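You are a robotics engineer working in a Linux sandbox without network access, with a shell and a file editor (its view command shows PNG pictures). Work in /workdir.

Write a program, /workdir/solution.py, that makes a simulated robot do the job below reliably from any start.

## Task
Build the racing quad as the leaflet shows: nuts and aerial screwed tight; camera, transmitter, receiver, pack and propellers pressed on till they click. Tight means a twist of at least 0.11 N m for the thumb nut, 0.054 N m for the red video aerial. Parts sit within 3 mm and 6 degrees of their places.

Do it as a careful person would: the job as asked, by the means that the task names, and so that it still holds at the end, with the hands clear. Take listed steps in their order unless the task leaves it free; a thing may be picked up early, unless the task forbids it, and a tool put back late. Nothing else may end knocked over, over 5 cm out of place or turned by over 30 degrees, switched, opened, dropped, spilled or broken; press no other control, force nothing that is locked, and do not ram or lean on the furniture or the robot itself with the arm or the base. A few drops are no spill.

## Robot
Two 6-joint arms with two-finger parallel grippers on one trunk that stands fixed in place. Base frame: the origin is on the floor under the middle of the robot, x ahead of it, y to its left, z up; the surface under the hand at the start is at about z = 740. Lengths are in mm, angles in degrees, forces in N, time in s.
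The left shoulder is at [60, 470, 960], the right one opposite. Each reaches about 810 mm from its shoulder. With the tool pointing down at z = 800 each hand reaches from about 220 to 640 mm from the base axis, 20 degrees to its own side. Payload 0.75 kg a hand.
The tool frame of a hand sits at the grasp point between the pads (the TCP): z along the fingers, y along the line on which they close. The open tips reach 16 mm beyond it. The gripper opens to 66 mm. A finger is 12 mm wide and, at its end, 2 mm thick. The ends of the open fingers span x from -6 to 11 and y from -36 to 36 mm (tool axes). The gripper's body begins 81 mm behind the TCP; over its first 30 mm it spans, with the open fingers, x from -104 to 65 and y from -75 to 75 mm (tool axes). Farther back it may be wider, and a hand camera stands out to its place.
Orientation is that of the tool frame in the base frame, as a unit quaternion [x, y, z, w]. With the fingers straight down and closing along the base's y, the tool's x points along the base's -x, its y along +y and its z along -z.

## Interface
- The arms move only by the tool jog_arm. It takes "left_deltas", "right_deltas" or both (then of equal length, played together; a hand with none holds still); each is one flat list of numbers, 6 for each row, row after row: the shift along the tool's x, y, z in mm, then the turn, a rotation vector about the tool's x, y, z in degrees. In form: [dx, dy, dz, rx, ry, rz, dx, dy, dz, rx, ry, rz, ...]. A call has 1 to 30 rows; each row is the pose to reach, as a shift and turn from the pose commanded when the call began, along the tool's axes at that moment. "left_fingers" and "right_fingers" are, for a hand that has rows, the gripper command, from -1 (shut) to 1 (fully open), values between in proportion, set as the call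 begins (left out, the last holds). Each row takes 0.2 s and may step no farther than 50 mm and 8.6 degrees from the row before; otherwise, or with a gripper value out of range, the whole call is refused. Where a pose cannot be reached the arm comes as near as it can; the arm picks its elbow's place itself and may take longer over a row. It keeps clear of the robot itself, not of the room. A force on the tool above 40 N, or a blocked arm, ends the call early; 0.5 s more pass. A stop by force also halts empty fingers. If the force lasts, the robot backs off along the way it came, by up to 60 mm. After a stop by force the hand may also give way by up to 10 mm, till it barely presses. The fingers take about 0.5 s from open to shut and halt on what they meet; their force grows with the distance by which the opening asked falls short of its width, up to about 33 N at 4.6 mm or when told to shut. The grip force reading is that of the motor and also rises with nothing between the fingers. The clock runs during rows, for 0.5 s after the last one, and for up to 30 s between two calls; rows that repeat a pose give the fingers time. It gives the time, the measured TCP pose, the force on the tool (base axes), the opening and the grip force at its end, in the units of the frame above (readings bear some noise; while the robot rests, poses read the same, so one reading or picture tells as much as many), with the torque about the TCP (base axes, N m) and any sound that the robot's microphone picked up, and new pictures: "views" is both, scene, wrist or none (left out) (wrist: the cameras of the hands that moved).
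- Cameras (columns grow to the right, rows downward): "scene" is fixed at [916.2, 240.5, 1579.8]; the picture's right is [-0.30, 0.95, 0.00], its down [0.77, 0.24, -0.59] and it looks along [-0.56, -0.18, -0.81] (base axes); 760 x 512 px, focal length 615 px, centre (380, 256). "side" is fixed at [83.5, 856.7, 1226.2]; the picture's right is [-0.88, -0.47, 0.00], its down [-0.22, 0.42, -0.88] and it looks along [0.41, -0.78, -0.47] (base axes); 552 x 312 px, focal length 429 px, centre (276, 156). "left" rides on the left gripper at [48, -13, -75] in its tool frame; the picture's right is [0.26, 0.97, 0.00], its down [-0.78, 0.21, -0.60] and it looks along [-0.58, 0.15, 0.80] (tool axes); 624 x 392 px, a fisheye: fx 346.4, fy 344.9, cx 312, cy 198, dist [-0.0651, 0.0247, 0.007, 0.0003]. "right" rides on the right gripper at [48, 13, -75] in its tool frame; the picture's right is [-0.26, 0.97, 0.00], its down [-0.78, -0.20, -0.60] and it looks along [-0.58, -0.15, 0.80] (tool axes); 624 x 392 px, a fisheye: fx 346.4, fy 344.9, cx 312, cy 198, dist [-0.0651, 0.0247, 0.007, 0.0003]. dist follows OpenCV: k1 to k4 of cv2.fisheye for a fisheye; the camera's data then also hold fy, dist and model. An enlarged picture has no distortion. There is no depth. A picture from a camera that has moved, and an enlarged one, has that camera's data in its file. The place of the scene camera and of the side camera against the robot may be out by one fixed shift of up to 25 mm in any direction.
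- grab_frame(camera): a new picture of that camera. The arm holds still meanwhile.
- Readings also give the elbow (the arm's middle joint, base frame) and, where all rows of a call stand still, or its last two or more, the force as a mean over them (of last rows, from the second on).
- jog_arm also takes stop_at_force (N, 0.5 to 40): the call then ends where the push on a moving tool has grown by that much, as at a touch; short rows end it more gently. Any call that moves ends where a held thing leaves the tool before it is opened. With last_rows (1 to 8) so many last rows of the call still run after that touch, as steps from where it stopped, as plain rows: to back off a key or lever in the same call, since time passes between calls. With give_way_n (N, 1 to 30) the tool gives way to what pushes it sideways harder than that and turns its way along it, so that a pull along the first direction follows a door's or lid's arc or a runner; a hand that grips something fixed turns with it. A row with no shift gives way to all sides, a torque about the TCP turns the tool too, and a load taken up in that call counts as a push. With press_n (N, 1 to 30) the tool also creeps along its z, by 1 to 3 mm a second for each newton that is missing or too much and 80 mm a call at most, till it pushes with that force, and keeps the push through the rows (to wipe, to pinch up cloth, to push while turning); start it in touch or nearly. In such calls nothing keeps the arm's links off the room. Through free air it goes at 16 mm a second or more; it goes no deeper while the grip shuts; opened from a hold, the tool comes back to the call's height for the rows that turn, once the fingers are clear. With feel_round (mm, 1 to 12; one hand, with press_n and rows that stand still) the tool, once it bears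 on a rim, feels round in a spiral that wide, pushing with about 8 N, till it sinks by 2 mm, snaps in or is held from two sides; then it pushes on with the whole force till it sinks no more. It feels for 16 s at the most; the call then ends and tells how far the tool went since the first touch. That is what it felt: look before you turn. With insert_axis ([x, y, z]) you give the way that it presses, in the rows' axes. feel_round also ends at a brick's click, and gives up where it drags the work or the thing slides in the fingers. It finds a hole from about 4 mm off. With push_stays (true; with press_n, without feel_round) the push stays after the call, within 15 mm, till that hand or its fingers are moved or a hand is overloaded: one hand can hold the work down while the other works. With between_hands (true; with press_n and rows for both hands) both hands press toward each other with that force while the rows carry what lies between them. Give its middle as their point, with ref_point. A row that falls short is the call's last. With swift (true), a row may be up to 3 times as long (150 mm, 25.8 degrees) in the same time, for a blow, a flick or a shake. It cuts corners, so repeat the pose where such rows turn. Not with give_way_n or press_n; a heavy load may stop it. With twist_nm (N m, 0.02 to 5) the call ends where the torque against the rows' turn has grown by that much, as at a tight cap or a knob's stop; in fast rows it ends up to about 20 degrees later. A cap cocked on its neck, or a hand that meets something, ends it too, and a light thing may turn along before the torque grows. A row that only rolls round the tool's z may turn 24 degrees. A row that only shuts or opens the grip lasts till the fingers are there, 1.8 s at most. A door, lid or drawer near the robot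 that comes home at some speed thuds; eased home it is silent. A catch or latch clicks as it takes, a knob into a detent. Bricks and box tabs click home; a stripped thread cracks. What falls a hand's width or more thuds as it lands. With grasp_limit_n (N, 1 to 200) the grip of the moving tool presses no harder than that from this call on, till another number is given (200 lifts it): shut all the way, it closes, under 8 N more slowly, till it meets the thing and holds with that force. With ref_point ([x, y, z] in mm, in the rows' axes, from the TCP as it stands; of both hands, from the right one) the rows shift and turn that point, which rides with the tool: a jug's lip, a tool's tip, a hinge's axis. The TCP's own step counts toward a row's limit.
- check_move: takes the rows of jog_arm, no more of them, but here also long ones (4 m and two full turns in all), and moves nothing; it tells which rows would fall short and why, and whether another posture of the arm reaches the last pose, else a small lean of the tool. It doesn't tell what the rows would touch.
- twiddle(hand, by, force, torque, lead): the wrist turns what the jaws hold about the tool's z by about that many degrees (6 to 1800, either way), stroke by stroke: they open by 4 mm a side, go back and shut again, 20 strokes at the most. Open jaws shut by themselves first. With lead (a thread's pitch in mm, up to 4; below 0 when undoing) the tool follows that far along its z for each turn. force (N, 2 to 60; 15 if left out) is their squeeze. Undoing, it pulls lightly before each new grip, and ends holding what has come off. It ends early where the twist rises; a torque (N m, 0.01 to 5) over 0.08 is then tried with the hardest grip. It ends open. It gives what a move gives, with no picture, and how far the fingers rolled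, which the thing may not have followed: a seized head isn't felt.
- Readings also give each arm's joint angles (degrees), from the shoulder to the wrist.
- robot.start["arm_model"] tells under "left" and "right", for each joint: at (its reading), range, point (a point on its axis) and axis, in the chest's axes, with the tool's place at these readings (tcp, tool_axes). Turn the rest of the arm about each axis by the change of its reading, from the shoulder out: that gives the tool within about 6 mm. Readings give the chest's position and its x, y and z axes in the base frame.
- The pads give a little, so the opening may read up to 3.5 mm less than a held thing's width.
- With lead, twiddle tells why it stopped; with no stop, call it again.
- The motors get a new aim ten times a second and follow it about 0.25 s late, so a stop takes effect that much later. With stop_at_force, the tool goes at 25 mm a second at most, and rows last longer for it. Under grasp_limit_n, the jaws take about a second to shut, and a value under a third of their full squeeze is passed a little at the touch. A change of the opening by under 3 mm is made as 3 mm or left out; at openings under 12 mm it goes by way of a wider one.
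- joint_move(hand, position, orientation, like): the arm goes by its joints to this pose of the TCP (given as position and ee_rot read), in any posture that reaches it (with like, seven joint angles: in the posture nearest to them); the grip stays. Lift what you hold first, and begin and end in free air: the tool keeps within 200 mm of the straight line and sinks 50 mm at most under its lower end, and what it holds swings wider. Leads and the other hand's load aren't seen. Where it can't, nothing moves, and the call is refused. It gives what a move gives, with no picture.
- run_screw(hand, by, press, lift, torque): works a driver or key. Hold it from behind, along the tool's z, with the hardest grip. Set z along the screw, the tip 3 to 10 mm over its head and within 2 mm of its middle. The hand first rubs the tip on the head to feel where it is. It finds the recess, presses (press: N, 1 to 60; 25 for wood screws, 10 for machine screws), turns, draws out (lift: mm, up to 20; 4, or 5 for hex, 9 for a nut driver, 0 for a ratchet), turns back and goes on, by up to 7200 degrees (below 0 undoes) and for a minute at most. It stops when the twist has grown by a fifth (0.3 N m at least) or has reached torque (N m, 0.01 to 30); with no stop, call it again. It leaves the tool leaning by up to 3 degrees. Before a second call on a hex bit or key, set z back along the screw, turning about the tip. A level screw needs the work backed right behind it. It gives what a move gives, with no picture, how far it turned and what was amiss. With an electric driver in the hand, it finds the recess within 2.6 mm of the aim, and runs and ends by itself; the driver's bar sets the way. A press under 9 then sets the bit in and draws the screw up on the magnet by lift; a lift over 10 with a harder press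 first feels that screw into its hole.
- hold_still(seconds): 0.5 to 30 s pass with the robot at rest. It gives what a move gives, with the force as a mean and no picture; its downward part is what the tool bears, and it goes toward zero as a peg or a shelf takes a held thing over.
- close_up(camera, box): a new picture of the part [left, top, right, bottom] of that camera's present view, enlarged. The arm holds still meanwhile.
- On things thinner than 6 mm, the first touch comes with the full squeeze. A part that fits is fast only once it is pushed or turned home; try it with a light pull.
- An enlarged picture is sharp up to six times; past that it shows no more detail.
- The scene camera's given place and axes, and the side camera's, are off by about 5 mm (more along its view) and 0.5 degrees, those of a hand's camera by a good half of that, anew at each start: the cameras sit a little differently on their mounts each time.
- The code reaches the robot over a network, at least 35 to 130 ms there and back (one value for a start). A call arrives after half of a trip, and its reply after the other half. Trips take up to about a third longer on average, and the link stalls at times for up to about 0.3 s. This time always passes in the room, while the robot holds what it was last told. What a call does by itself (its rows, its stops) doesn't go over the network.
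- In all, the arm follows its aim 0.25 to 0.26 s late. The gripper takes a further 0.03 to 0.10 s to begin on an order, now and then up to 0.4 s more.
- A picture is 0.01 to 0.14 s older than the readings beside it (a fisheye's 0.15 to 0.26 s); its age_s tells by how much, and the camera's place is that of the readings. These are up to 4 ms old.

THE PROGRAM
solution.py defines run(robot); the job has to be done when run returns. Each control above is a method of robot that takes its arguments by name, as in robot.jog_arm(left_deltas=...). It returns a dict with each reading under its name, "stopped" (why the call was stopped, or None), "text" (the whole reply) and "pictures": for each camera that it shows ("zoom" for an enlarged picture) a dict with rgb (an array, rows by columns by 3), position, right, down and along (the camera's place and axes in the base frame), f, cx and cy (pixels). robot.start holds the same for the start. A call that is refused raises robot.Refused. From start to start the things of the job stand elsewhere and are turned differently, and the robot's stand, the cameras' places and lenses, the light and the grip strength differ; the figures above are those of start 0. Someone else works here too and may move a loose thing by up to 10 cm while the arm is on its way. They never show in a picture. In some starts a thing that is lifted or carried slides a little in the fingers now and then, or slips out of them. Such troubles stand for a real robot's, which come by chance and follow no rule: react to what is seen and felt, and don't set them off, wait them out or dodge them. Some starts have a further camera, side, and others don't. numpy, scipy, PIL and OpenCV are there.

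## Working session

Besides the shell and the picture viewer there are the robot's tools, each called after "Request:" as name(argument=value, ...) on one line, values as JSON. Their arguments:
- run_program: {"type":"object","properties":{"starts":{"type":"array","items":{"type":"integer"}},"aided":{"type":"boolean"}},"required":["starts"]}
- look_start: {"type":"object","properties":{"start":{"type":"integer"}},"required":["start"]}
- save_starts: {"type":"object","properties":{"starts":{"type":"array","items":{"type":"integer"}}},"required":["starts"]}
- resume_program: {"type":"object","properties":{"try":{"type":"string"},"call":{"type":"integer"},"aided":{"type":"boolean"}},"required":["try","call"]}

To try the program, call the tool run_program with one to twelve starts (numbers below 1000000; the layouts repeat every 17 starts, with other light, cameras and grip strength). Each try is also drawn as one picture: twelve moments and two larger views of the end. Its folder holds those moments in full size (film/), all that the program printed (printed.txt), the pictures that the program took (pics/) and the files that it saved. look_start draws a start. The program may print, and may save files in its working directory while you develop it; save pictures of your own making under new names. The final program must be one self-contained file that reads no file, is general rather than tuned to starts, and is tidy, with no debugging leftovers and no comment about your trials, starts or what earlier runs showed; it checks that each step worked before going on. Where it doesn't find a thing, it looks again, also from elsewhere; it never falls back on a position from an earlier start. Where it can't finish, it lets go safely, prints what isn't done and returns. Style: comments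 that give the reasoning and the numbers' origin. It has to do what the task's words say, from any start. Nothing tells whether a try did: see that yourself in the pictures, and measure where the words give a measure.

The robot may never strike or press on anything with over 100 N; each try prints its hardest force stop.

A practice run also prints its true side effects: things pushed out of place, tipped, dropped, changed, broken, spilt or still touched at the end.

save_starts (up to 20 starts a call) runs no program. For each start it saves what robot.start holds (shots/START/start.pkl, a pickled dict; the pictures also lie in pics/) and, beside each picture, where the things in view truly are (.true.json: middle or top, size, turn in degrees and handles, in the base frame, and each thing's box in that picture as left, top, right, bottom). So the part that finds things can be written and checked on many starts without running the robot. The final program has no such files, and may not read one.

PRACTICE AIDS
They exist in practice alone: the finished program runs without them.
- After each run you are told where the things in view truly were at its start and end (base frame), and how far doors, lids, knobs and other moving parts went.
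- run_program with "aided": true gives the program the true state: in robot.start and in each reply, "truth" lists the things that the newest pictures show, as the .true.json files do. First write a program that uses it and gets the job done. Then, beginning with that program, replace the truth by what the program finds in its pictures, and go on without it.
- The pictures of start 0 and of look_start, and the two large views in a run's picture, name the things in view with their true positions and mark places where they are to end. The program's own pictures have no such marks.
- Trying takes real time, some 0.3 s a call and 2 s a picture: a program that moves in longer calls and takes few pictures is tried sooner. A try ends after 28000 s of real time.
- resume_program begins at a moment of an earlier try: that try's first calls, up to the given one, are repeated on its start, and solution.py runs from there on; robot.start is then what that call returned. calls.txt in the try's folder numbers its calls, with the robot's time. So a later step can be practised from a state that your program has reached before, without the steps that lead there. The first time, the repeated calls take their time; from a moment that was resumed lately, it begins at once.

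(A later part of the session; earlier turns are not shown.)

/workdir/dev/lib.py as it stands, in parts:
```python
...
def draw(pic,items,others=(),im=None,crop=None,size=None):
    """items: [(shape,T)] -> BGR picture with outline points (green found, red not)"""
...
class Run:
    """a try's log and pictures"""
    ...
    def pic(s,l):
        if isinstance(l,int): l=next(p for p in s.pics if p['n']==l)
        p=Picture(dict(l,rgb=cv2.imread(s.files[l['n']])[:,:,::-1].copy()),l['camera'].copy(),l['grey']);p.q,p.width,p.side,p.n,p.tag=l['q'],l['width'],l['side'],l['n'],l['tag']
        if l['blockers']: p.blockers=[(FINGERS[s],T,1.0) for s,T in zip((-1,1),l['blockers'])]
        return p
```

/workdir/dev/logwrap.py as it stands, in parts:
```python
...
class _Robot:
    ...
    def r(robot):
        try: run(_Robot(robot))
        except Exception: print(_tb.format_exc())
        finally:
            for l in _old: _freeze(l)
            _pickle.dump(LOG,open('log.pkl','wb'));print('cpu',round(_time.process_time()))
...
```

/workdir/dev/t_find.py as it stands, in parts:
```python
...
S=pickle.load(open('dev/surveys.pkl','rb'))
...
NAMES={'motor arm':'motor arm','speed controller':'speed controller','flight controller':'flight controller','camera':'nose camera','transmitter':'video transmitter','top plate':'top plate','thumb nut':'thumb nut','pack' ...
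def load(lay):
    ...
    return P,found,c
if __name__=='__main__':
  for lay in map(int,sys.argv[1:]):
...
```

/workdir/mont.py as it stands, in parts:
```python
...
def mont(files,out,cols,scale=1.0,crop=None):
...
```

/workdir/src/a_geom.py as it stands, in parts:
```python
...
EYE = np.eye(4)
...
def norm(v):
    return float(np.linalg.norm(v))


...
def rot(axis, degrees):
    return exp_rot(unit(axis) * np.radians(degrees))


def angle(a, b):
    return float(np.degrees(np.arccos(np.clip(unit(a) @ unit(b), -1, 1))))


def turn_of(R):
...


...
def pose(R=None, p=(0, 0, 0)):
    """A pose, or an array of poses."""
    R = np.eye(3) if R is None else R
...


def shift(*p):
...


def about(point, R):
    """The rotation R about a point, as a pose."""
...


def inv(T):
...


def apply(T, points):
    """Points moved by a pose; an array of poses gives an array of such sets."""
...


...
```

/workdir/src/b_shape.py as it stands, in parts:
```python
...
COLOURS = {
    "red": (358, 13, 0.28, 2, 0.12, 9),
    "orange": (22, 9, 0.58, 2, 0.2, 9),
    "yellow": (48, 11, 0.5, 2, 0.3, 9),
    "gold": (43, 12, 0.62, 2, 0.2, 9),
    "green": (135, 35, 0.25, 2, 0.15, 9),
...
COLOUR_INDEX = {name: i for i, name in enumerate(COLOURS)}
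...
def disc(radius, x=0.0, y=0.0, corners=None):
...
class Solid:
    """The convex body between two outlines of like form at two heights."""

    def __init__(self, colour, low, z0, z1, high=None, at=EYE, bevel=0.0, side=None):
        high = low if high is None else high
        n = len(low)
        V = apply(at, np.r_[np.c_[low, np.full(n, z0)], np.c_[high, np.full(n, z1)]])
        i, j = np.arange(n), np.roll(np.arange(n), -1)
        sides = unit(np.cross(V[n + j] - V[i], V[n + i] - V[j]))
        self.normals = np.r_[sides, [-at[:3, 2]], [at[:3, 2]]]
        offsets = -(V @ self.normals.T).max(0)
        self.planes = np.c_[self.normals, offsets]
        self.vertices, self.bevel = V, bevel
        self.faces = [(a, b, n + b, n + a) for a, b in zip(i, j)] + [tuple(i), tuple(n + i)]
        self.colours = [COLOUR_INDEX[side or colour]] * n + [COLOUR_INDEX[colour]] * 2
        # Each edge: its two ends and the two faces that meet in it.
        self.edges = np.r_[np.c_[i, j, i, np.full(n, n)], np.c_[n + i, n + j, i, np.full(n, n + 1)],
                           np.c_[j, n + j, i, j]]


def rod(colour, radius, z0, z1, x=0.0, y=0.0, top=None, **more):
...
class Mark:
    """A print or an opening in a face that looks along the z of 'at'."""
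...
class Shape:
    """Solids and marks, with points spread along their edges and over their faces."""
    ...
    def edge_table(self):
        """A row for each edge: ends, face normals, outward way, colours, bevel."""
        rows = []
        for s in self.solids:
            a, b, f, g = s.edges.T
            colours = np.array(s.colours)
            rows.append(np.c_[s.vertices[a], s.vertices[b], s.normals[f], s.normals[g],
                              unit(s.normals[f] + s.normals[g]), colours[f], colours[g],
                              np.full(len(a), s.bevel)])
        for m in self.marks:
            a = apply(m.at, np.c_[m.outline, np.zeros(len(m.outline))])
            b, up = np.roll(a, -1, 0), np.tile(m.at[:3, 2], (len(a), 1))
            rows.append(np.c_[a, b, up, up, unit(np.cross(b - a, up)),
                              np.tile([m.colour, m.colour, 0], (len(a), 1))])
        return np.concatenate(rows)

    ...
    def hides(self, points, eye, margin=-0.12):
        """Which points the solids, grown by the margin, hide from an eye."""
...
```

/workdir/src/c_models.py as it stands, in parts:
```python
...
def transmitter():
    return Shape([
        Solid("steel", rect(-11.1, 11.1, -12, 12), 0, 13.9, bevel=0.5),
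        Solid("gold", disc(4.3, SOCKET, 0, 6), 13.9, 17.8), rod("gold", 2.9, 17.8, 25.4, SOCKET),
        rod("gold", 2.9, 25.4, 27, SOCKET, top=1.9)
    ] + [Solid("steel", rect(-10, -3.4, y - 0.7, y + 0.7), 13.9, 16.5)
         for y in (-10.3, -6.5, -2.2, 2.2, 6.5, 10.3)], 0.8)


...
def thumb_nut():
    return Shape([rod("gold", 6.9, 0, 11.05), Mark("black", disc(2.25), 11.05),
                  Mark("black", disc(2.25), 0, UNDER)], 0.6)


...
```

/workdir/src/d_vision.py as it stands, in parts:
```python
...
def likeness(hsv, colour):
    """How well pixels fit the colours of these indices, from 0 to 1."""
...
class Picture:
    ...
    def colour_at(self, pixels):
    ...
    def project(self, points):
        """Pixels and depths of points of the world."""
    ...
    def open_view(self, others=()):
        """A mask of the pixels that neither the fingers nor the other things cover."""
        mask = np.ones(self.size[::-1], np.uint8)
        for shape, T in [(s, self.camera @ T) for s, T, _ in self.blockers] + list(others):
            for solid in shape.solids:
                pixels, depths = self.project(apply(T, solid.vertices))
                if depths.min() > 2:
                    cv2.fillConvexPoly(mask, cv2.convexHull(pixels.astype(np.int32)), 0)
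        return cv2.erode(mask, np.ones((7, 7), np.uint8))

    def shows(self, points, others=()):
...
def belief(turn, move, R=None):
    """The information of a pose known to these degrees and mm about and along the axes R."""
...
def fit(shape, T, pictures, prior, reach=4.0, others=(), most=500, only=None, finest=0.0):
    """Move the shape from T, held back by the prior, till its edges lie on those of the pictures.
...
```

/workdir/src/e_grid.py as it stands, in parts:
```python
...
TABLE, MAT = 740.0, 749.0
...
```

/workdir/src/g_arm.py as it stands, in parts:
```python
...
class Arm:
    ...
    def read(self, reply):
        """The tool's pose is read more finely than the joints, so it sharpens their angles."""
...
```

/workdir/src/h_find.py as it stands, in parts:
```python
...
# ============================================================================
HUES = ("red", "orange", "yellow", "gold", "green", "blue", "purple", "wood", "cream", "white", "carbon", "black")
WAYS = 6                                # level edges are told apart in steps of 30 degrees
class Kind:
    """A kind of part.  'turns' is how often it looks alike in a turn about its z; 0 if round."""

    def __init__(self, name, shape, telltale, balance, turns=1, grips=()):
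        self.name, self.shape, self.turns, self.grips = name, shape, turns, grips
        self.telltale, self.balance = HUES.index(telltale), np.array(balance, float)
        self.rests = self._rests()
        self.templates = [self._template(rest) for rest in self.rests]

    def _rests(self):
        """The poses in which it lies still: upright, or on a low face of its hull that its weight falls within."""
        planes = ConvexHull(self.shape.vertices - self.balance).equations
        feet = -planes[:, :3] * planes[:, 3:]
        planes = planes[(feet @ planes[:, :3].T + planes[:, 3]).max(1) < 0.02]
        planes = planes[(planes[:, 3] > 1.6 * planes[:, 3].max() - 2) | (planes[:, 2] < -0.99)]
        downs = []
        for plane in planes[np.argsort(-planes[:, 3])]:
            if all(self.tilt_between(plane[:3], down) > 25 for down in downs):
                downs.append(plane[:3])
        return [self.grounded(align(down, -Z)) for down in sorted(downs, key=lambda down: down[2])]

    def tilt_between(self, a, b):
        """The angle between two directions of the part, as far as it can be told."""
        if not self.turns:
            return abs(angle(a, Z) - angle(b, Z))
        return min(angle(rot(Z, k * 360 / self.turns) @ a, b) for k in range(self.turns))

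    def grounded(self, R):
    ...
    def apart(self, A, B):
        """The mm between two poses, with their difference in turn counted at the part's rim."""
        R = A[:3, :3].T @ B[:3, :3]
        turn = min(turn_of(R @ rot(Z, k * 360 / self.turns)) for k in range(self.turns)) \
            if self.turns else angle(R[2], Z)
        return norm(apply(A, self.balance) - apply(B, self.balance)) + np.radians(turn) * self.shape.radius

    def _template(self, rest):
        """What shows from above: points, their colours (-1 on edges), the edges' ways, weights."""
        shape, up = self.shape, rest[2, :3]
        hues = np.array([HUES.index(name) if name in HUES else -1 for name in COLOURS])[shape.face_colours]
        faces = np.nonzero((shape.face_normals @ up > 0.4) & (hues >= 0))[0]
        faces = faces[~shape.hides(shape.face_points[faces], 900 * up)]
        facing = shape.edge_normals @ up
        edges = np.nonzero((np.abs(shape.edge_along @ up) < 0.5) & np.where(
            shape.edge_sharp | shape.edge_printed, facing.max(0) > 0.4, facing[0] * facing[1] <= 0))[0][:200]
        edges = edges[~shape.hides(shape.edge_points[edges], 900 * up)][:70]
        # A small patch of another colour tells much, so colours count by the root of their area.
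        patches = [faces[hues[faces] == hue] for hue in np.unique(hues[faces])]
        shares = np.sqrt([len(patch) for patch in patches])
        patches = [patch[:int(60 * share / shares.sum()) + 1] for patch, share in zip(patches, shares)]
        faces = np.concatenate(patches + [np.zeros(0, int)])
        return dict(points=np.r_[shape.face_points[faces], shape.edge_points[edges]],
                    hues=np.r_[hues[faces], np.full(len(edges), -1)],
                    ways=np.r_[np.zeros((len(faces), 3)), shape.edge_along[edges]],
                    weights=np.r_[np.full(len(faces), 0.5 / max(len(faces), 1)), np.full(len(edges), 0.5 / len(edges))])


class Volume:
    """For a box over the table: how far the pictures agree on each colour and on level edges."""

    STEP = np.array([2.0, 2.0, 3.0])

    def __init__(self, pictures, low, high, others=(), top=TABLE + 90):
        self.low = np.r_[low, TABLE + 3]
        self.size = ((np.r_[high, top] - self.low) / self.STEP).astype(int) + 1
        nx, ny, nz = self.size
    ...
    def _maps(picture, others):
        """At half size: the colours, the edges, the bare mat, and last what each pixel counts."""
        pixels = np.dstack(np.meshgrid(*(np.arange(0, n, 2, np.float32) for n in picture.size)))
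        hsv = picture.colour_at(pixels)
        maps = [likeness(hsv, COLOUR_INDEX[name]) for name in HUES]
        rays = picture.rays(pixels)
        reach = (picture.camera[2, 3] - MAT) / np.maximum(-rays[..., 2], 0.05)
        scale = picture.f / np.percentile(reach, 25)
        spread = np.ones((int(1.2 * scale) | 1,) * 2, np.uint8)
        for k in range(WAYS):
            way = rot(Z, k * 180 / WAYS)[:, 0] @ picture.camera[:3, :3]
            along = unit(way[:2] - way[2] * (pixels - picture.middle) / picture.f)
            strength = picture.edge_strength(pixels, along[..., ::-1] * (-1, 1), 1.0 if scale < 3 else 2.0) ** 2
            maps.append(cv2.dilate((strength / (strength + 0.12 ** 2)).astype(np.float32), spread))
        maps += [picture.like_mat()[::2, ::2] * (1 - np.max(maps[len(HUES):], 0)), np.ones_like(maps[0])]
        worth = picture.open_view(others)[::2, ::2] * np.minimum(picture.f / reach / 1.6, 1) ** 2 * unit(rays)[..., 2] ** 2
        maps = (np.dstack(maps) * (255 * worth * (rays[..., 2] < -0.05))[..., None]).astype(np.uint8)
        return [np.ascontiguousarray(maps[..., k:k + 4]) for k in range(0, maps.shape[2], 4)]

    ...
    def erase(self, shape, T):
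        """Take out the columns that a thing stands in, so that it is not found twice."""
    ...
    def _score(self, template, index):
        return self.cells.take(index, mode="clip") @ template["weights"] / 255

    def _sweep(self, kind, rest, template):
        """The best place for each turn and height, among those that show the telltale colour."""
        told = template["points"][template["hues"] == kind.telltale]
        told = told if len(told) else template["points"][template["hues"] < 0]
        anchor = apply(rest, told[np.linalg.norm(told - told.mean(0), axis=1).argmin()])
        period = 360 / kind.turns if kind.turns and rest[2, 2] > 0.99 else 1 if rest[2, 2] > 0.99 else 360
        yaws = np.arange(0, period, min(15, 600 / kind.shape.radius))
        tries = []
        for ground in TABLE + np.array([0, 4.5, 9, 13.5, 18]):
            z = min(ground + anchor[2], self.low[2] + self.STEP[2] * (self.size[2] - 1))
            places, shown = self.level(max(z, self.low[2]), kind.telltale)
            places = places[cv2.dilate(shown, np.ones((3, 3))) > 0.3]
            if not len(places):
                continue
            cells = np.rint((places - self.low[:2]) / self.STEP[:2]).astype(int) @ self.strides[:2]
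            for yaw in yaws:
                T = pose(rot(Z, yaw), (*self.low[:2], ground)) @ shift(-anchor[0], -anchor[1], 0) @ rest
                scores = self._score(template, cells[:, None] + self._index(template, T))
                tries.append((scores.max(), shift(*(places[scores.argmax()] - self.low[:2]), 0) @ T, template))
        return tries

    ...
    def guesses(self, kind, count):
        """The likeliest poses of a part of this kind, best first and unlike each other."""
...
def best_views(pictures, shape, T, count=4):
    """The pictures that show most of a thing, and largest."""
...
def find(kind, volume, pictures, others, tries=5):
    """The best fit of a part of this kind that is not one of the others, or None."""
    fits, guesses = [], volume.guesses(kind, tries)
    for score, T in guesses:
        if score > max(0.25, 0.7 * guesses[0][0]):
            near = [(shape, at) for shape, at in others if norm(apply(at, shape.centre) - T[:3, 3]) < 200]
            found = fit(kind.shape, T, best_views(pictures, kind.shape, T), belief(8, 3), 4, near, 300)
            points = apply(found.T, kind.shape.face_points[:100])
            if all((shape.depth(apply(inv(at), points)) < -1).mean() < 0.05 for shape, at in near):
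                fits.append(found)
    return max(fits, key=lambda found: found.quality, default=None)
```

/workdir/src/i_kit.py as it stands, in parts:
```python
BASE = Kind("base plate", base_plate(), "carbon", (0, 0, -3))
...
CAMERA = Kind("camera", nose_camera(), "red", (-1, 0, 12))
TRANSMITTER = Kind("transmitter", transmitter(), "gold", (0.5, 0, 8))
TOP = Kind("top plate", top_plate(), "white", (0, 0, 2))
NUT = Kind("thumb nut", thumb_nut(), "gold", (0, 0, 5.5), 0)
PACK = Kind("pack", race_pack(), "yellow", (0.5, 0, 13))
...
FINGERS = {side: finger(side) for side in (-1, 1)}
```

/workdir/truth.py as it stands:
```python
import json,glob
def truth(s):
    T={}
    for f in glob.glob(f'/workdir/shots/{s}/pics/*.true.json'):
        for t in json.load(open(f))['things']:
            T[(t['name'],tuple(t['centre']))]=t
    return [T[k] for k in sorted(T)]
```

View /workdir/pics/m.png

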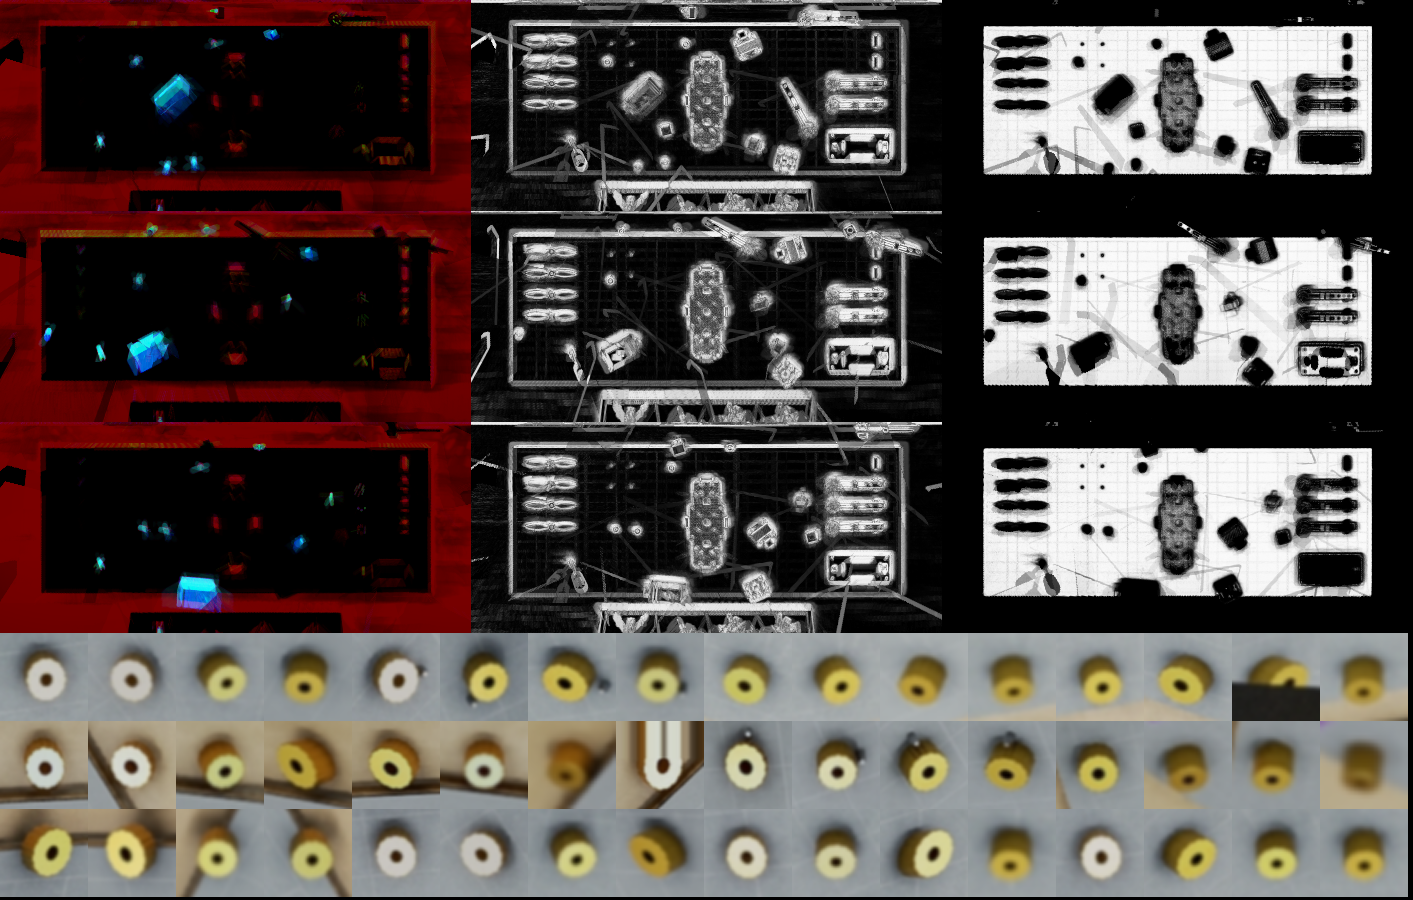

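```bash
cd /workdir && python3 - <<'E'
s=open('/workdir/src/c_models.py').read()
s=s.replace('''    return Shape([rod("gold", 6.9, 0, 11.05), Mark("black", disc(2.25), 11.05),
''','''    """Its flat ends mirror the lamps, so they may have any colour."""
    return Shape([rod("any", 6.9, 0, 11.05, side="gold"), Mark("black", disc(2.25), 11.05),
''')
open('/workdir/src/c_models.py','w').write(s)
s=open('/workdir/src/h_find.py').read()
s=s.replace('''        faces = np.nonzero((shape.face_normals @ up > 0.4) & (hues >= 0))[0]
        faces = faces[~shape.hides(shape.face_points[faces], 900 * up)]
''','''        faces = np.nonzero((shape.face_normals @ up > -0.1) & (hues >= 0))[0]
        faces = faces[~shape.hides((shape.face_points + 0.5 * shape.face_normals)[faces], 900 * up)]
''')
s=s.replace("return cv2.erode(mask, np.ones((7, 7), np.uint8))","XX")
s=s.replace('''    return max(fits, key=lambda found: found.quality, default=None)

''','''    # A part seldom lies on its back, and one that looks much the same either way up is taken as upright.
    return max(fits, key=lambda found: found.quality + 0.04 * (found.T[2, 2] > 0.8) - 0.04 * (found.T[2, 2] < -0.8),
               default=None)


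def find_all(kinds, pictures, low, high, others):
    """Pairs of kind and fit for as many of these parts as the pictures show, the surest first.

    Large parts come first and are then masked, since they smear their colour far around.
    """
    found, others = [], list(others)
    for large in (True, False):
        wanted = [kind for kind in kinds if (kind.shape.radius > 20) == large]
        volume = Volume(pictures, low, high, others) if wanted else None
        best = {}
        while wanted:
            best.update({kind: find(kind, volume, pictures, others) for kind in wanted if kind not in best})
            kind = max(best, key=lambda kind: best[kind].quality if best[kind] else 0)
            one = best.pop(kind)
            if not one or one.quality < 0.42:
                break
            wanted.remove(kind)
            found.append((kind, one))
            others.append((kind.shape, one.T))
            volume.erase(*others[-1])
            centre = apply(one.T, kind.shape.centre)
            best = {k: f for k, f in best.items()
                    if f and norm(apply(f.T, k.shape.centre) - centre) > kind.shape.radius + k.shape.radius}
    return found

''')
open('/workdir/src/h_find.py','w').write(s)
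s=open('/workdir/src/d_vision.py').read()
s=s.replace('''        for shape, T in [(s, self.camera @ T) for s, T, _ in self.blockers] + list(others):
            for solid in shape.solids:
                pixels, depths = self.project(apply(T, solid.vertices))
                if depths.min() > 2:
                    cv2.fillConvexPoly(mask, cv2.convexHull(pixels.astype(np.int32)), 0)
        return cv2.erode(mask, np.ones((7, 7), np.uint8))
''','''        for shape, T, margin in self._covers(others):
            for solid in shape.solids:
                pixels, depths = self.project(apply(T, solid.vertices))
                if depths.min() > 2:
                    hull = cv2.convexHull(pixels.astype(np.int32))
                    cv2.fillConvexPoly(mask, hull, 0)
                    cv2.polylines(mask, [hull], True, 0, int(min(2 * (margin + 0.7) * self.f / depths.mean() + 2, 99)))
        return mask

    def _covers(self, others):
        return [(s, self.camera @ T, margin) for s, T, margin in self.blockers] + [(s, T, 0.0) for s, T in others]
''')
s=s.replace('''        for shape, T, margin in [(s, self.camera @ T, m) for s, T, m in self.blockers] \\
                + [(s, T, 0.0) for s, T in others]:
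''','''        for shape, T, margin in self._covers(others):
''')
open('/workdir/src/d_vision.py','w').write(s)
s=open('dev/t_find.py').read()
a=s.index("if __name__")
s=s[:a]+'''ALL=[TOP,PACK,PURPLE,PURPLE,GREEN,GREEN]+[MOTOR_ARM]*4+[AERIAL,FLIGHT,CONTROLLER,CAMERA,TRANSMITTER,RECEIVER]+[NUT]*4
if __name__=='__main__':
  for lay in map(int,sys.argv[1:]):
    P,F,c=load(lay);t0=time.time();fr=F[0].T;d=np.round(c/20)*20-c;TR=truth(lay);out=[];left=list(ALL)
    res=find_all(ALL,P,fr[:2,3]-(200,470),fr[:2,3]+(220,470),[(BASE.shape,fr)])
    for kind,f in res:
        left.remove(kind);cen=apply(f.T,kind.shape.centre)-[*d,0];tr=[t for t in TR if t['name']==NAMES.get(kind.name)];t=min(tr,key=lambda t:norm(t['centre']-cen),default=None)
        e=norm(t['centre']-cen) if t else 0;et=angle(f.T[:3,2],Z)-t['tilt'] if t else 0;bad=e>2.5 or abs(et)>8
        if bad or f.quality<.55 or kind is TRANSMITTER: out.append(f"{kind.name[:6]} {f.quality:.2f}"+(f" !{e:.0f}mm {et:.0f}deg" if bad else ''))
    print(lay,', '.join(out),'MISSING',[k.name for k in left],round(time.time()-t0));pickle.dump((fr,[(k.name,f.T,f.quality) for k,f in res]),open(f'/tmp/found{lay}.pkl','wb'))
'''
open('dev/t_find.py','w').write(s)
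E
cat > dev/both.sh <<'E'
#!/bin/bash
python3 $1 0 1 2 3 4 5 6 7 8 > /tmp/o1 2>&1 & python3 $1 9 10 11 12 13 14 15 16 > /tmp/o2 2>&1; wait; cat /tmp/o1 /tmp/o2
E
chmod +x dev/both.sh; dev/both.sh dev/t_find.py
```

```text
0  MISSING ['transmitter'] 59
1 thumb  0.68 !1mm 177deg, thumb  0.67 !1mm 179deg MISSING ['speed controller', 'transmitter', 'thumb nut', 'thumb nut'] 56
2 thumb  0.73 !1mm 179deg, thumb  0.62 !1mm 179deg MISSING ['transmitter'] 57
3 speed  0.48, motor  0.48, thumb  0.62 !0mm 177deg, thumb  0.57 !1mm 178deg MISSING ['transmitter'] 66
4 speed  0.49, transm 0.42 !578mm -76deg, receiv 0.65 !1mm 178deg, thumb  0.62 !1mm 178deg MISSING [] 55
5 pack 0.61 !10mm 1deg, thumb  0.65 !1mm 179deg MISSING ['speed controller', 'transmitter'] 51
6 camera 0.55 !4mm -48deg, speed  0.52 MISSING ['transmitter'] 58
7 flight 0.51, thumb  0.67 !1mm 179deg, thumb  0.67 !1mm 178deg, receiv 0.63 !1mm 175deg, thumb  0.56 !3mm 10deg, thumb  0.68 !1mm 177deg MISSING ['transmitter'] 64
8  MISSING ['transmitter'] 51
9 speed  0.54, motor  0.52 MISSING ['transmitter'] 58
10 camera 0.66 !9mm 1deg MISSING ['transmitter'] 57
11 camera 0.52 !4mm -66deg, speed  0.49, thumb  0.54 !276mm 93deg, thumb  0.63 !1mm 178deg, thumb  0.52 !3mm 3deg MISSING ['transmitter'] 60
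12 speed  0.51, receiv 0.65 !1mm 176deg MISSING ['transmitter'] 67
13 thumb  0.69 !1mm 179deg MISSING ['transmitter'] 63
14 speed  0.55, receiv 0.68 !0mm 174deg, thumb  0.61 !1mm 178deg, thumb  0.59 !1mm 178deg MISSING ['transmitter'] 47
15 speed  0.47 MISSING ['transmitter'] 60
16 speed  0.53 MISSING ['transmitter'] 55
```

```bash
cd /workdir && cat > /tmp/a.py <<'E'
__name__='x';exec(open('/workdir/dev/t_find.py').read())
ims=[]
for lay in (0,8,13,16):
    P,F,c=load(lay);fr=F[0].T;d=np.round(c/20)*20-c
    t=[t for t in truth(lay) if t['name'].startswith('video')][0];w=np.array(t['centre'])+[*d,0]
    V=Volume(P,w[:2]-40,w[:2]+40);K=TRANSMITTER;G=V.guesses(K,5);print(lay,t['tilt'],t['yaw'])
    for s,T in G[:3]:
        B=best_views(P,K.shape,T);f=fit(K.shape,T,B,belief(8,3),4,(),300)
        print('  ',round(s,2),(apply(T,K.shape.centre)-w).round(1),T[:3,2].round(2),'->',(apply(f.T,K.shape.centre)-w).round(1),f.T[:3,2].round(2),round(f.edges,2),round(f.colours,2),round(f.length))
        if s==G[0][0]: ims+=[draw(p,[(K.shape,f.T)],crop=1,size=300) for p in (B*4)[:4]]
    p=B[0];print(np.median(p.colour_at(p.project(apply(f.T,[(4.5,0,z) for z in (20,22,24)]))[0]),0))
mont(ims,'pics/m.png',4)
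E
python3 /tmp/a.py
```

```text
0 90 100.0
   0.4 [-1.3 -0.2 -1.4] [ 0.98  0.17 -0.06] -> [-0.9  0.  -0.5] [0.99 0.17 0.01] 0.62 0.44 642
   0.38 [-0.6 -2.6  1.3] [1.   0.06 0.06] -> [ 0.1 -1.5  0.3] [0.99 0.11 0.13] 0.36 0.27 678
   0.37 [ 5.2 -8.6  8.7] [-0.17  0.82 -0.54] -> [ 6.9 -8.  10.7] [-0.17  0.85 -0.5 ] 0.12 0.16 632
[34.85  0.91  0.41]
8 90 -115.0
   0.52 [-13.   -1.1   5.8] [ 0.85  0.06 -0.53] -> [-12.9  -1.4   7.3] [ 0.93 -0.04 -0.38] 0.2 0.31 616
   0.52 [-13.3   1.2   7.7] [ 0.66 -0.15 -0.74] -> [-13.7  -1.6   6. ] [ 0.67 -0.24 -0.7 ] 0.16 0.14 548
   0.51 [-14.6   1.9   4.1] [ 0.66  0.18 -0.73] -> [-14.6   2.3   4.6] [ 0.67  0.26 -0.7 ] 0.17 0.37 479
[31.42  0.92  0.61]
13 139 174.0
   0.44 [-3.8  2.7 -1.4] [ 0.06  0.69 -0.72] -> [ 0.7  1.8 -0.9] [ 0.14  0.72 -0.68] 0.52 0.15 527
   0.41 [ 0.5  1.8 -0.2] [ 0.21  0.69 -0.69] -> [ 0.7  1.8 -0.9] [ 0.15  0.72 -0.68] 0.52 0.13 523
   0.4 [-4.   2.2  0.5] [ 0.1   0.63 -0.77] -> [ 0.9  1.1 -2.9] [ 0.14  0.65 -0.75] 0.48 0.62 525
[39.67  0.54  0.79]
16 90 123.0
   0.51 [21.2 10.9  4.5] [-0.95 -0.05 -0.3 ] -> [19.3 11.3  3.6] [-1.    0.    0.03] 0.15 0.22 931
   0.51 [18.6  5.7  3.8] [-0.8  -0.06 -0.6 ] -> [16.1  6.3  4.7] [-0.71 -0.03 -0.71] 0.13 0.07 650
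   0.5 [15.6 -1.3  9.4] [-0.63  0.31 -0.71] -> [14.7  0.2 13.3] [-0.6   0.32 -0.73] 0.2 0.3 679
[36.02  0.4   1.02]
```

View /workdir/pics/m.png

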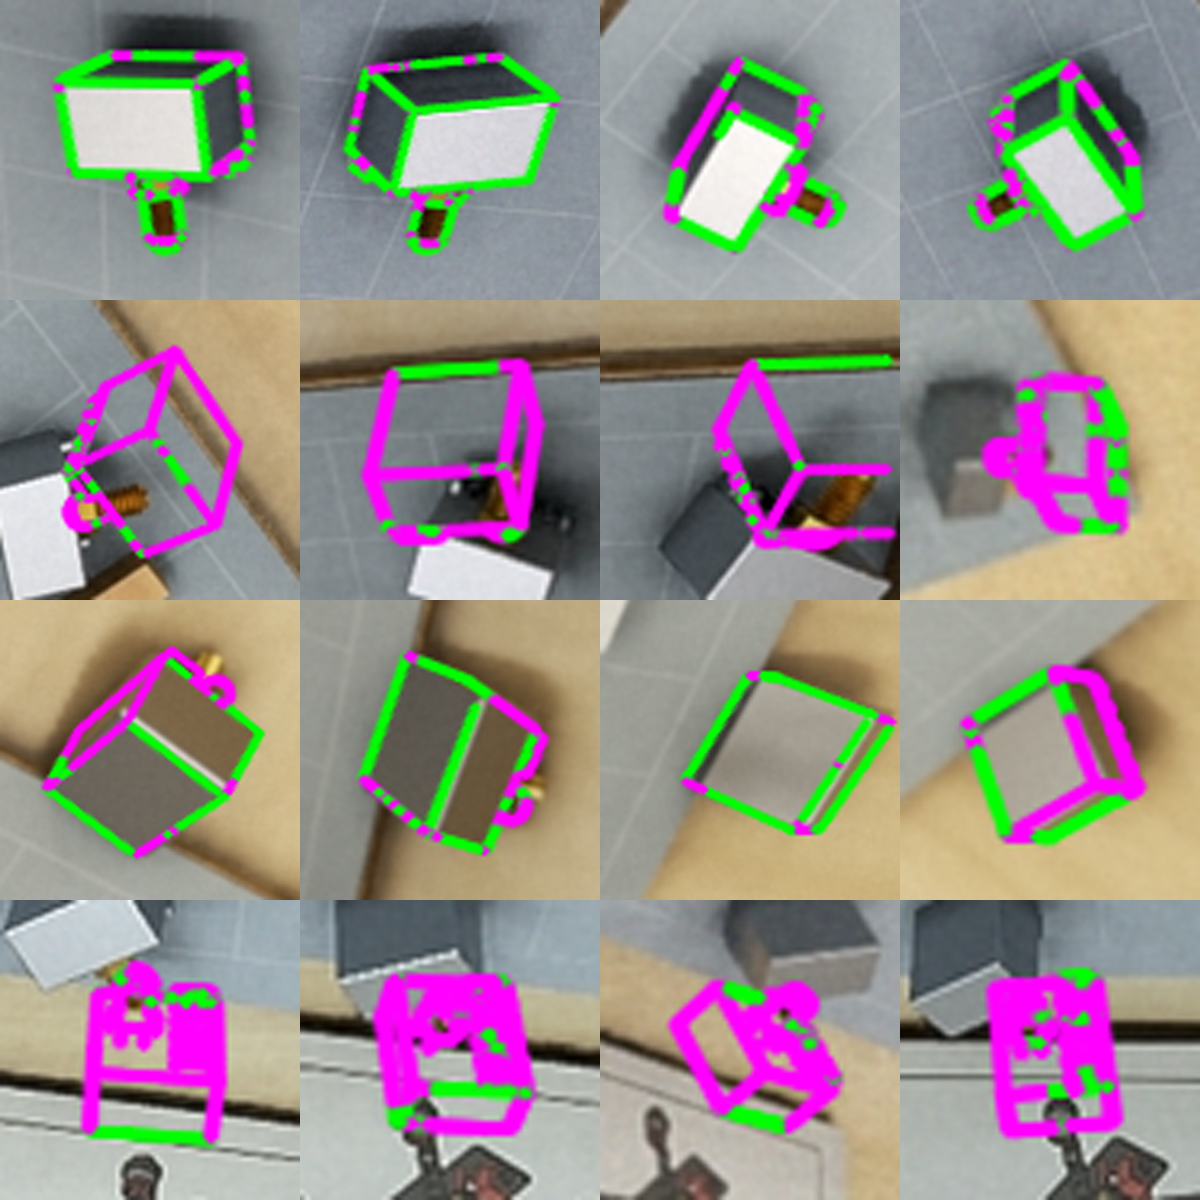

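```bash
cd /workdir && python3 - <<'E'
s=open('/workdir/src/b_shape.py').read()
s=s.replace('"gold": (43, 12, 0.62, 2, 0.2, 9)','"gold": (41, 15, 0.64, 2, 0.15, 9)')
s=s.replace('at=EYE, bevel=0.0, side=None):','at=EYE, bevel=0.0, side=None, faint=False):')
s=s.replace('self.vertices, self.bevel = V, bevel','self.vertices, self.bevel, self.faint = V, bevel, faint')
s=s.replace('''        for s in self.solids:
            a, b, f, g = s.edges.T''','''        for s in (s for s in self.solids if not s.faint):
            a, b, f, g = s.edges.T''')
s=s.replace('"""The convex body between two outlines of like form at two heights."""','"""The convex body between two outlines of like form at two heights; a faint one shows no edges."""')
open('/workdir/src/b_shape.py','w').write(s)
s=open('/workdir/src/c_models.py').read()
s=s.replace('y - 0.7, y + 0.7), 13.9, 16.5)','y - 0.7, y + 0.7), 13.9, 16.5, faint=True)')
open('/workdir/src/c_models.py','w').write(s)
s=open('/workdir/src/h_find.py').read()
s=s.replace('"white", "carbon", "black")','"white", "carbon", "black", "any")')
s=s.replace('"wood", "cream", "white", "carbon", "black", "any")','"wood", "cream", "white", "carbon", "any")')
s=s.replace('''    """A kind of part.  'turns' is how often it looks alike in a turn about its z; 0 if round."""

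    def __init__(self, name, shape, telltale, balance, turns=1, grips=()):
        self.name, self.shape, self.turns, self.grips = name, shape, turns, grips
        self.telltale, self.balance = HUES.index(telltale), np.array(balance, float)
''','''    """A kind of part.  'turns' is how often it looks alike in a turn about its z; 0 if round."""

    def __init__(self, name, shape, telltale, balance, turns=1, either_end=False, grips=()):
        self.name, self.shape, self.turns, self.grips = name, shape, turns, grips
        self.telltale, self.balance = HUES.index(telltale), np.array(balance, float)
        self.likes = [pose(rot(Z, k * 360 / max(turns, 1))) for k in range(max(turns, 1))]
        self.likes += [about(self.balance, rot(X, 180))] * either_end
''')
s=s.replace('''        if not self.turns:
            return abs(angle(a, Z) - angle(b, Z))
        return min(angle(rot(Z, k * 360 / self.turns) @ a, b) for k in range(self.turns))
''','''        return min(angle(c, b) if self.turns else abs(angle(c, Z) - angle(b, Z))
                   for c in (like[:3, :3] @ a for like in self.likes))
''')
s=s.replace('''        R = A[:3, :3].T @ B[:3, :3]
        turn = min(turn_of(R @ rot(Z, k * 360 / self.turns)) for k in range(self.turns)) \\
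            if self.turns else angle(R[2], Z)
''','''        turn = min(turn_of(R) if self.turns else angle(R[2], Z)
                   for R in (A[:3, :3].T @ (B @ like)[:3, :3] for like in self.likes))
''')
s=s.replace('''        for plane in planes[np.argsort(-planes[:, 3])]:''','''        for plane in planes[np.argsort(0.1 * planes[:, 2] - planes[:, 3])]:''')
s=s.replace('''        hues = np.array([HUES.index(name) if name in HUES else -1 for name in COLOURS])[shape.face_colours]
        faces = np.nonzero((shape.face_normals @ up > -0.1) & (hues >= 0))[0]
''','''        hues = np.array([HUES.index({"black": "carbon"}.get(name, name if name in HUES else "any"))
                         for name in COLOURS])[shape.face_colours]
        faces = np.nonzero(shape.face_normals @ up > -0.1)[0]
''')
s=s.replace("faces = np.concatenate(patches + [np.zeros(0, int)])","faces = np.concatenate(patches)").replace("0.5 / max(len(faces), 1)","0.5 / len(faces)")
s=s.replace('''        maps = [likeness(hsv, COLOUR_INDEX[name]) for name in HUES]
''','''        maps = [likeness(hsv, COLOUR_INDEX[name]) for name in HUES[:-1]]
''')
s=s.replace('''        spread = np.ones(''','''        # "Any" colour is one that differs from the ground, which is what most of the 100 mm around show.
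        small = cv2.resize(picture.rgb, None, fx=0.125, fy=0.125, interpolation=cv2.INTER_AREA)
        ground = cv2.resize(cv2.medianBlur(small, int(12 * scale) | 1), hsv.shape[1::-1]) + 1.0
        ratio = np.log((cv2.resize(picture.rgb, hsv.shape[1::-1], interpolation=cv2.INTER_AREA) + 1.0) / ground)
        odd = np.clip((np.abs(ratio.mean(2)) + 3 * ratio.std(2)) / 0.15 - 0.6, 0, 1)
        maps[HUES.index("cream")] *= odd
        maps[HUES.index("white")] *= odd
        maps.append(odd)
        spread = np.ones(''')
s=s.replace("volume.erase(*others[-1])","volume.erase(*others[-1])")
s=s.replace('''                fits.append(found)
''','''                found.T = max((found.T @ like for like in kind.likes), key=lambda T: round(T[2, 2], 3))
                fits.append(found)
''')
open('/workdir/src/h_find.py','w').write(s)
s=open('/workdir/src/i_kit.py').read()
s=s.replace('transmitter(), "gold"','transmitter(), "any"').replace('(0, 0, 5.5), 0)','(0, 0, 5.525), 0, True)')
open('/workdir/src/i_kit.py','w').write(s)
E
sed -i 's/fr\[:2,3\]+(220,470)/fr[:2,3]+(175,470)/' dev/t_find.py; dev/both.sh dev/t_find.py
```

```text
Still running in the background as job /tmp/bash_jobs.1000/e18063237099 (pid 3391).
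```

```bash
cat /tmp/o1 /tmp/o2
```

```text
0  MISSING ['transmitter'] 116
1 transm 0.54, thumb  0.49 !2mm 78deg MISSING ['speed controller'] 70
2 transm 0.52 MISSING [] 89
3 speed  0.48, motor  0.48 MISSING ['transmitter', 'thumb nut', 'thumb nut', 'thumb nut', 'thumb nut'] 65
4 camera 0.72 !2mm -15deg, speed  0.49, receiv 0.66 !1mm 178deg MISSING ['transmitter', 'thumb nut', 'thumb nut'] 48
5 pack 0.61 !10mm 1deg MISSING ['speed controller', 'transmitter', 'thumb nut'] 75
6 camera 0.52 !2mm -44deg, speed  0.52 MISSING ['transmitter'] 66
7 flight 0.51, receiv 0.63 !1mm 175deg, thumb  0.55 !3mm -10deg MISSING ['transmitter'] 93
8 transm 0.60 MISSING [] 68
9 speed  0.54, motor  0.52 MISSING ['transmitter'] 142
10 camera 0.66 !9mm 1deg MISSING ['transmitter'] 155
11 camera 0.53 !4mm -65deg, speed  0.49, thumb  0.51 !1mm -10deg MISSING ['transmitter', 'thumb nut'] 66
12 speed  0.50 MISSING ['transmitter'] 56
13 transm 0.51 !4mm 3deg MISSING [] 84
14 speed  0.55, receiv 0.68 !1mm 174deg MISSING ['transmitter', 'thumb nut', 'thumb nut'] 79
15 speed  0.47 MISSING ['transmitter'] 82
16 speed  0.53 MISSING ['transmitter'] 136
```

```bash
cd /workdir && cat > dev/t_small.py <<'E'
_m=__name__;__name__='x';exec(open('/workdir/dev/t_find.py').read())
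KINDS={k.name:k for k in ALL}
def cached(lay):
    f=f'/tmp/tied{lay}.pkl'
    if not os.path.exists(f):
        P,F,c=load(lay);pickle.dump(({p.n:p.camera for p in P},F[0].T,c),open(f,'wb'))
    cams,fr,c=pickle.load(open(f,'rb'));s=S[lay];r=Run(s['name']);P=[r.pic(n) for n in cams]
    for p in P: p.camera=cams[p.n];p.blockers=[(FINGERS[f],inv(s['mount'][p.side=='right'])@shift(0,f*p.width/2,0),3.) for f in (-1,1)]
    res=pickle.load(open(f'/tmp/found{lay}.pkl','rb'))[1]
    return P,fr,np.round(c/20)*20-c,[(BASE.shape,fr)]+[(KINDS[n].shape,T) for n,T,q in res if KINDS[n].shape.radius>20]
if _m=='__main__':
  for lay in map(int,sys.argv[1:]):
    P,fr,d,others=cached(lay);t0=time.time();V=Volume(P,fr[:2,3]-(195,470),fr[:2,3]+(170,470),others,top=TABLE+45);out=[f'{time.time()-t0:.0f}s']
    for K in (TRANSMITTER,NUT,CAMERA):
        t0=time.time();G=V.guesses(K,7);W=np.array([t['centre'] for t in truth(lay) if t['name']==NAMES[K.name]])+[*d,0]
        out.append(K.name[:3]+' '+' '.join(f"{100*s:.0f}"+('*' if np.linalg.norm(W-apply(T,K.shape.centre),axis=1).min()<5 else '') for s,T in G)+f' {time.time()-t0:.0f}s')
    print(lay,' | '.join(out))
E
python3 - <<'E'
s=open('/workdir/src/h_find.py').read()
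a=s.index('        # A small patch of another');b=s.index('class Volume:')
s=s[:a]+'''        # Each colour and each way of the edges is a group, and every group has to be borne out.
        patches = [faces[hues[faces] == hue] for hue in np.unique(hues[faces])]
        shares = np.sqrt([len(patch) for patch in patches])
        patches = [patch[:int(50 * share / shares.sum()) + 1] for patch, share in zip(patches, shares)]
        faces = np.concatenate(patches)
        lengthwise = np.abs(shape.edge_along[edges] @ rest[0, :3]) > 0.7
        groups = np.r_[hues[faces], -1 - lengthwise]
        members = groups[:, None] == np.unique(groups)
        return dict(points=np.r_[shape.face_points[faces], shape.edge_points[edges]],
                    hues=np.r_[hues[faces], np.full(len(edges), -1)],
                    ways=np.r_[np.zeros((len(faces), 3)), shape.edge_along[edges]],
                    means=(members / members.sum(0) / 255).astype(np.float32), shares=members.sum(0) / len(groups))


'''+s[b:]
s=s.replace('''        return self.cells.take(index, mode="clip") @ template["weights"] / 255
''','''        return np.exp(np.log(self.cells.take(index, mode="clip") @ template["means"] + 0.02) @ template["shares"])
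''')
s=s.replace('''places = places[cv2.dilate(shown, np.ones((3, 3))) > 0.3]''','''places = places[cv2.dilate(shown, np.ones((3, 3))) > 0.25]''')
open('/workdir/src/h_find.py','w').write(s)
E
sed -i 's/transmitter(), "any"/transmitter(), "gold"/' src/i_kit.py; dev/both.sh dev/t_small.py
```

```text
0 2s | tra 73 73 72 71* 71 70 70 0s | thu 60* 58* 56* 55 55* 54* 54 0s | cam 19 19 16 16 16 15 14 0s
1 2s | tra 68 66 66 65 65 65 65 0s | thu 61 58* 58* 58 57* 56* 56* 0s | cam 27 26 23 23 22 19 18 0s
2 2s | tra 66 66 63 61 61 60 59 0s | thu 56* 56* 55* 54* 54* 54* 54* 0s | cam 19 19 18 17 17 15 15 0s
3 2s | tra 72* 60 59 59 59 59* 58 0s | thu 58 56 54 53 53 53 53 0s | cam 24 21 20 20 19 18 18 0s
4 2s | tra 64* 60 59* 58 57 57 57 0s | thu 53* 53* 53 53* 52* 51* 51* 0s | cam  0s
5 2s | tra 74 72 69 68 67 67 67 0s | thu 57* 57* 56* 55* 54* 54* 53 0s | cam 23 22 22 21 20 20 20 0s
6 2s | tra 67* 61 58 58* 57 57* 56 0s | thu 58* 58* 57* 57* 57 56* 56* 0s | cam 28 25 25 24* 23 23 23 0s
7 2s | tra 66* 64 62 62 61 60 57* 0s | thu 63 58 56* 53 52 52 51* 0s | cam 20 19 19 19 19 19 18 0s
8 2s | tra 68 67 65 56 56 55 55 0s | thu 60* 57* 56* 56 54* 53* 52 0s | cam 20 20 16 14 14 14 13 0s
9 2s | tra 77 74 71 71 69 69 69 0s | thu 65* 58 58 58* 57* 55* 54 0s | cam 22 20 20 18 18 18 17 0s
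10 2s | tra 69* 63 62 61 61* 61* 60 0s | thu 57* 55* 54* 53 53* 52 52 0s | cam 23 22 20 20 18 18 18 0s
11 2s | tra 70* 64 63* 63* 62 62* 60 0s | thu 64* 63* 57* 55 54 53* 53 0s | cam 26 23* 22 22 22 21 21 0s
12 2s | tra 72 71 71 71 70 70 68 0s | thu 55 51 51* 51* 51 49* 49* 0s | cam 17 16 16 16 16 14 14 0s
13 2s | tra 69 66 66 65 64 64 63 0s | thu 58* 54* 54 53* 53* 52* 51 0s | cam 21 21 20 18 17 16 16 0s
14 2s | tra 65 57* 55 53 53 52 51 0s | thu 54* 53* 53 52 52* 51* 51* 0s | cam 22 20 19 19 19 18 18 0s
15 2s | tra 67* 67 65 62 62 62 62 0s | thu 65* 56* 54 53 51 51* 51* 0s | cam 22 20 19 19 18 17 17 0s
16 2s | tra 69 69 67 67 66 64 63* 0s | thu 58* 53* 53* 52 52* 52 50 0s | cam 21 17 16 15 13 7 7 0s
```

```bash
cd /workdir && sed -i 's/shape.radius>20/shape.radius>25/' dev/t_small.py && sed -i 's/kind.shape.radius > 20/kind.shape.radius > 25/' src/h_find.py && cat > /tmp/a.py <<'E'
__name__='y';exec(open('/workdir/dev/t_small.py').read())
ims=[]
for lay in (0,9,12,3):
    P,fr,d,others=cached(lay);V=Volume(P,fr[:2,3]-(195,470),fr[:2,3]+(170,470),others,top=TABLE+45)
    g=V.cells[7];e=g[:,:,len(HUES):len(HUES)+WAYS].mean(2).astype(np.uint8)*2
    a=np.dstack([g[...,len(HUES)-1],V.cells[5][...,HUES.index('gold')],e]).transpose(1,0,2);a=cv2.resize(a,None,fx=2,fy=2)
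    for K,col in ((TRANSMITTER,(255,255,255)),(NUT,(0,255,255))):
      for s,T in V.guesses(K,6):
        c=(apply(T,K.shape.centre)-V.low);cv2.circle(a,(int(c[1]),int(c[0])),18 if K is TRANSMITTER else 12,col,1)
    ims.append(a)
mont(ims,'pics/m.png',2)
E
python3 /tmp/a.py
```

```text
(no output)
```

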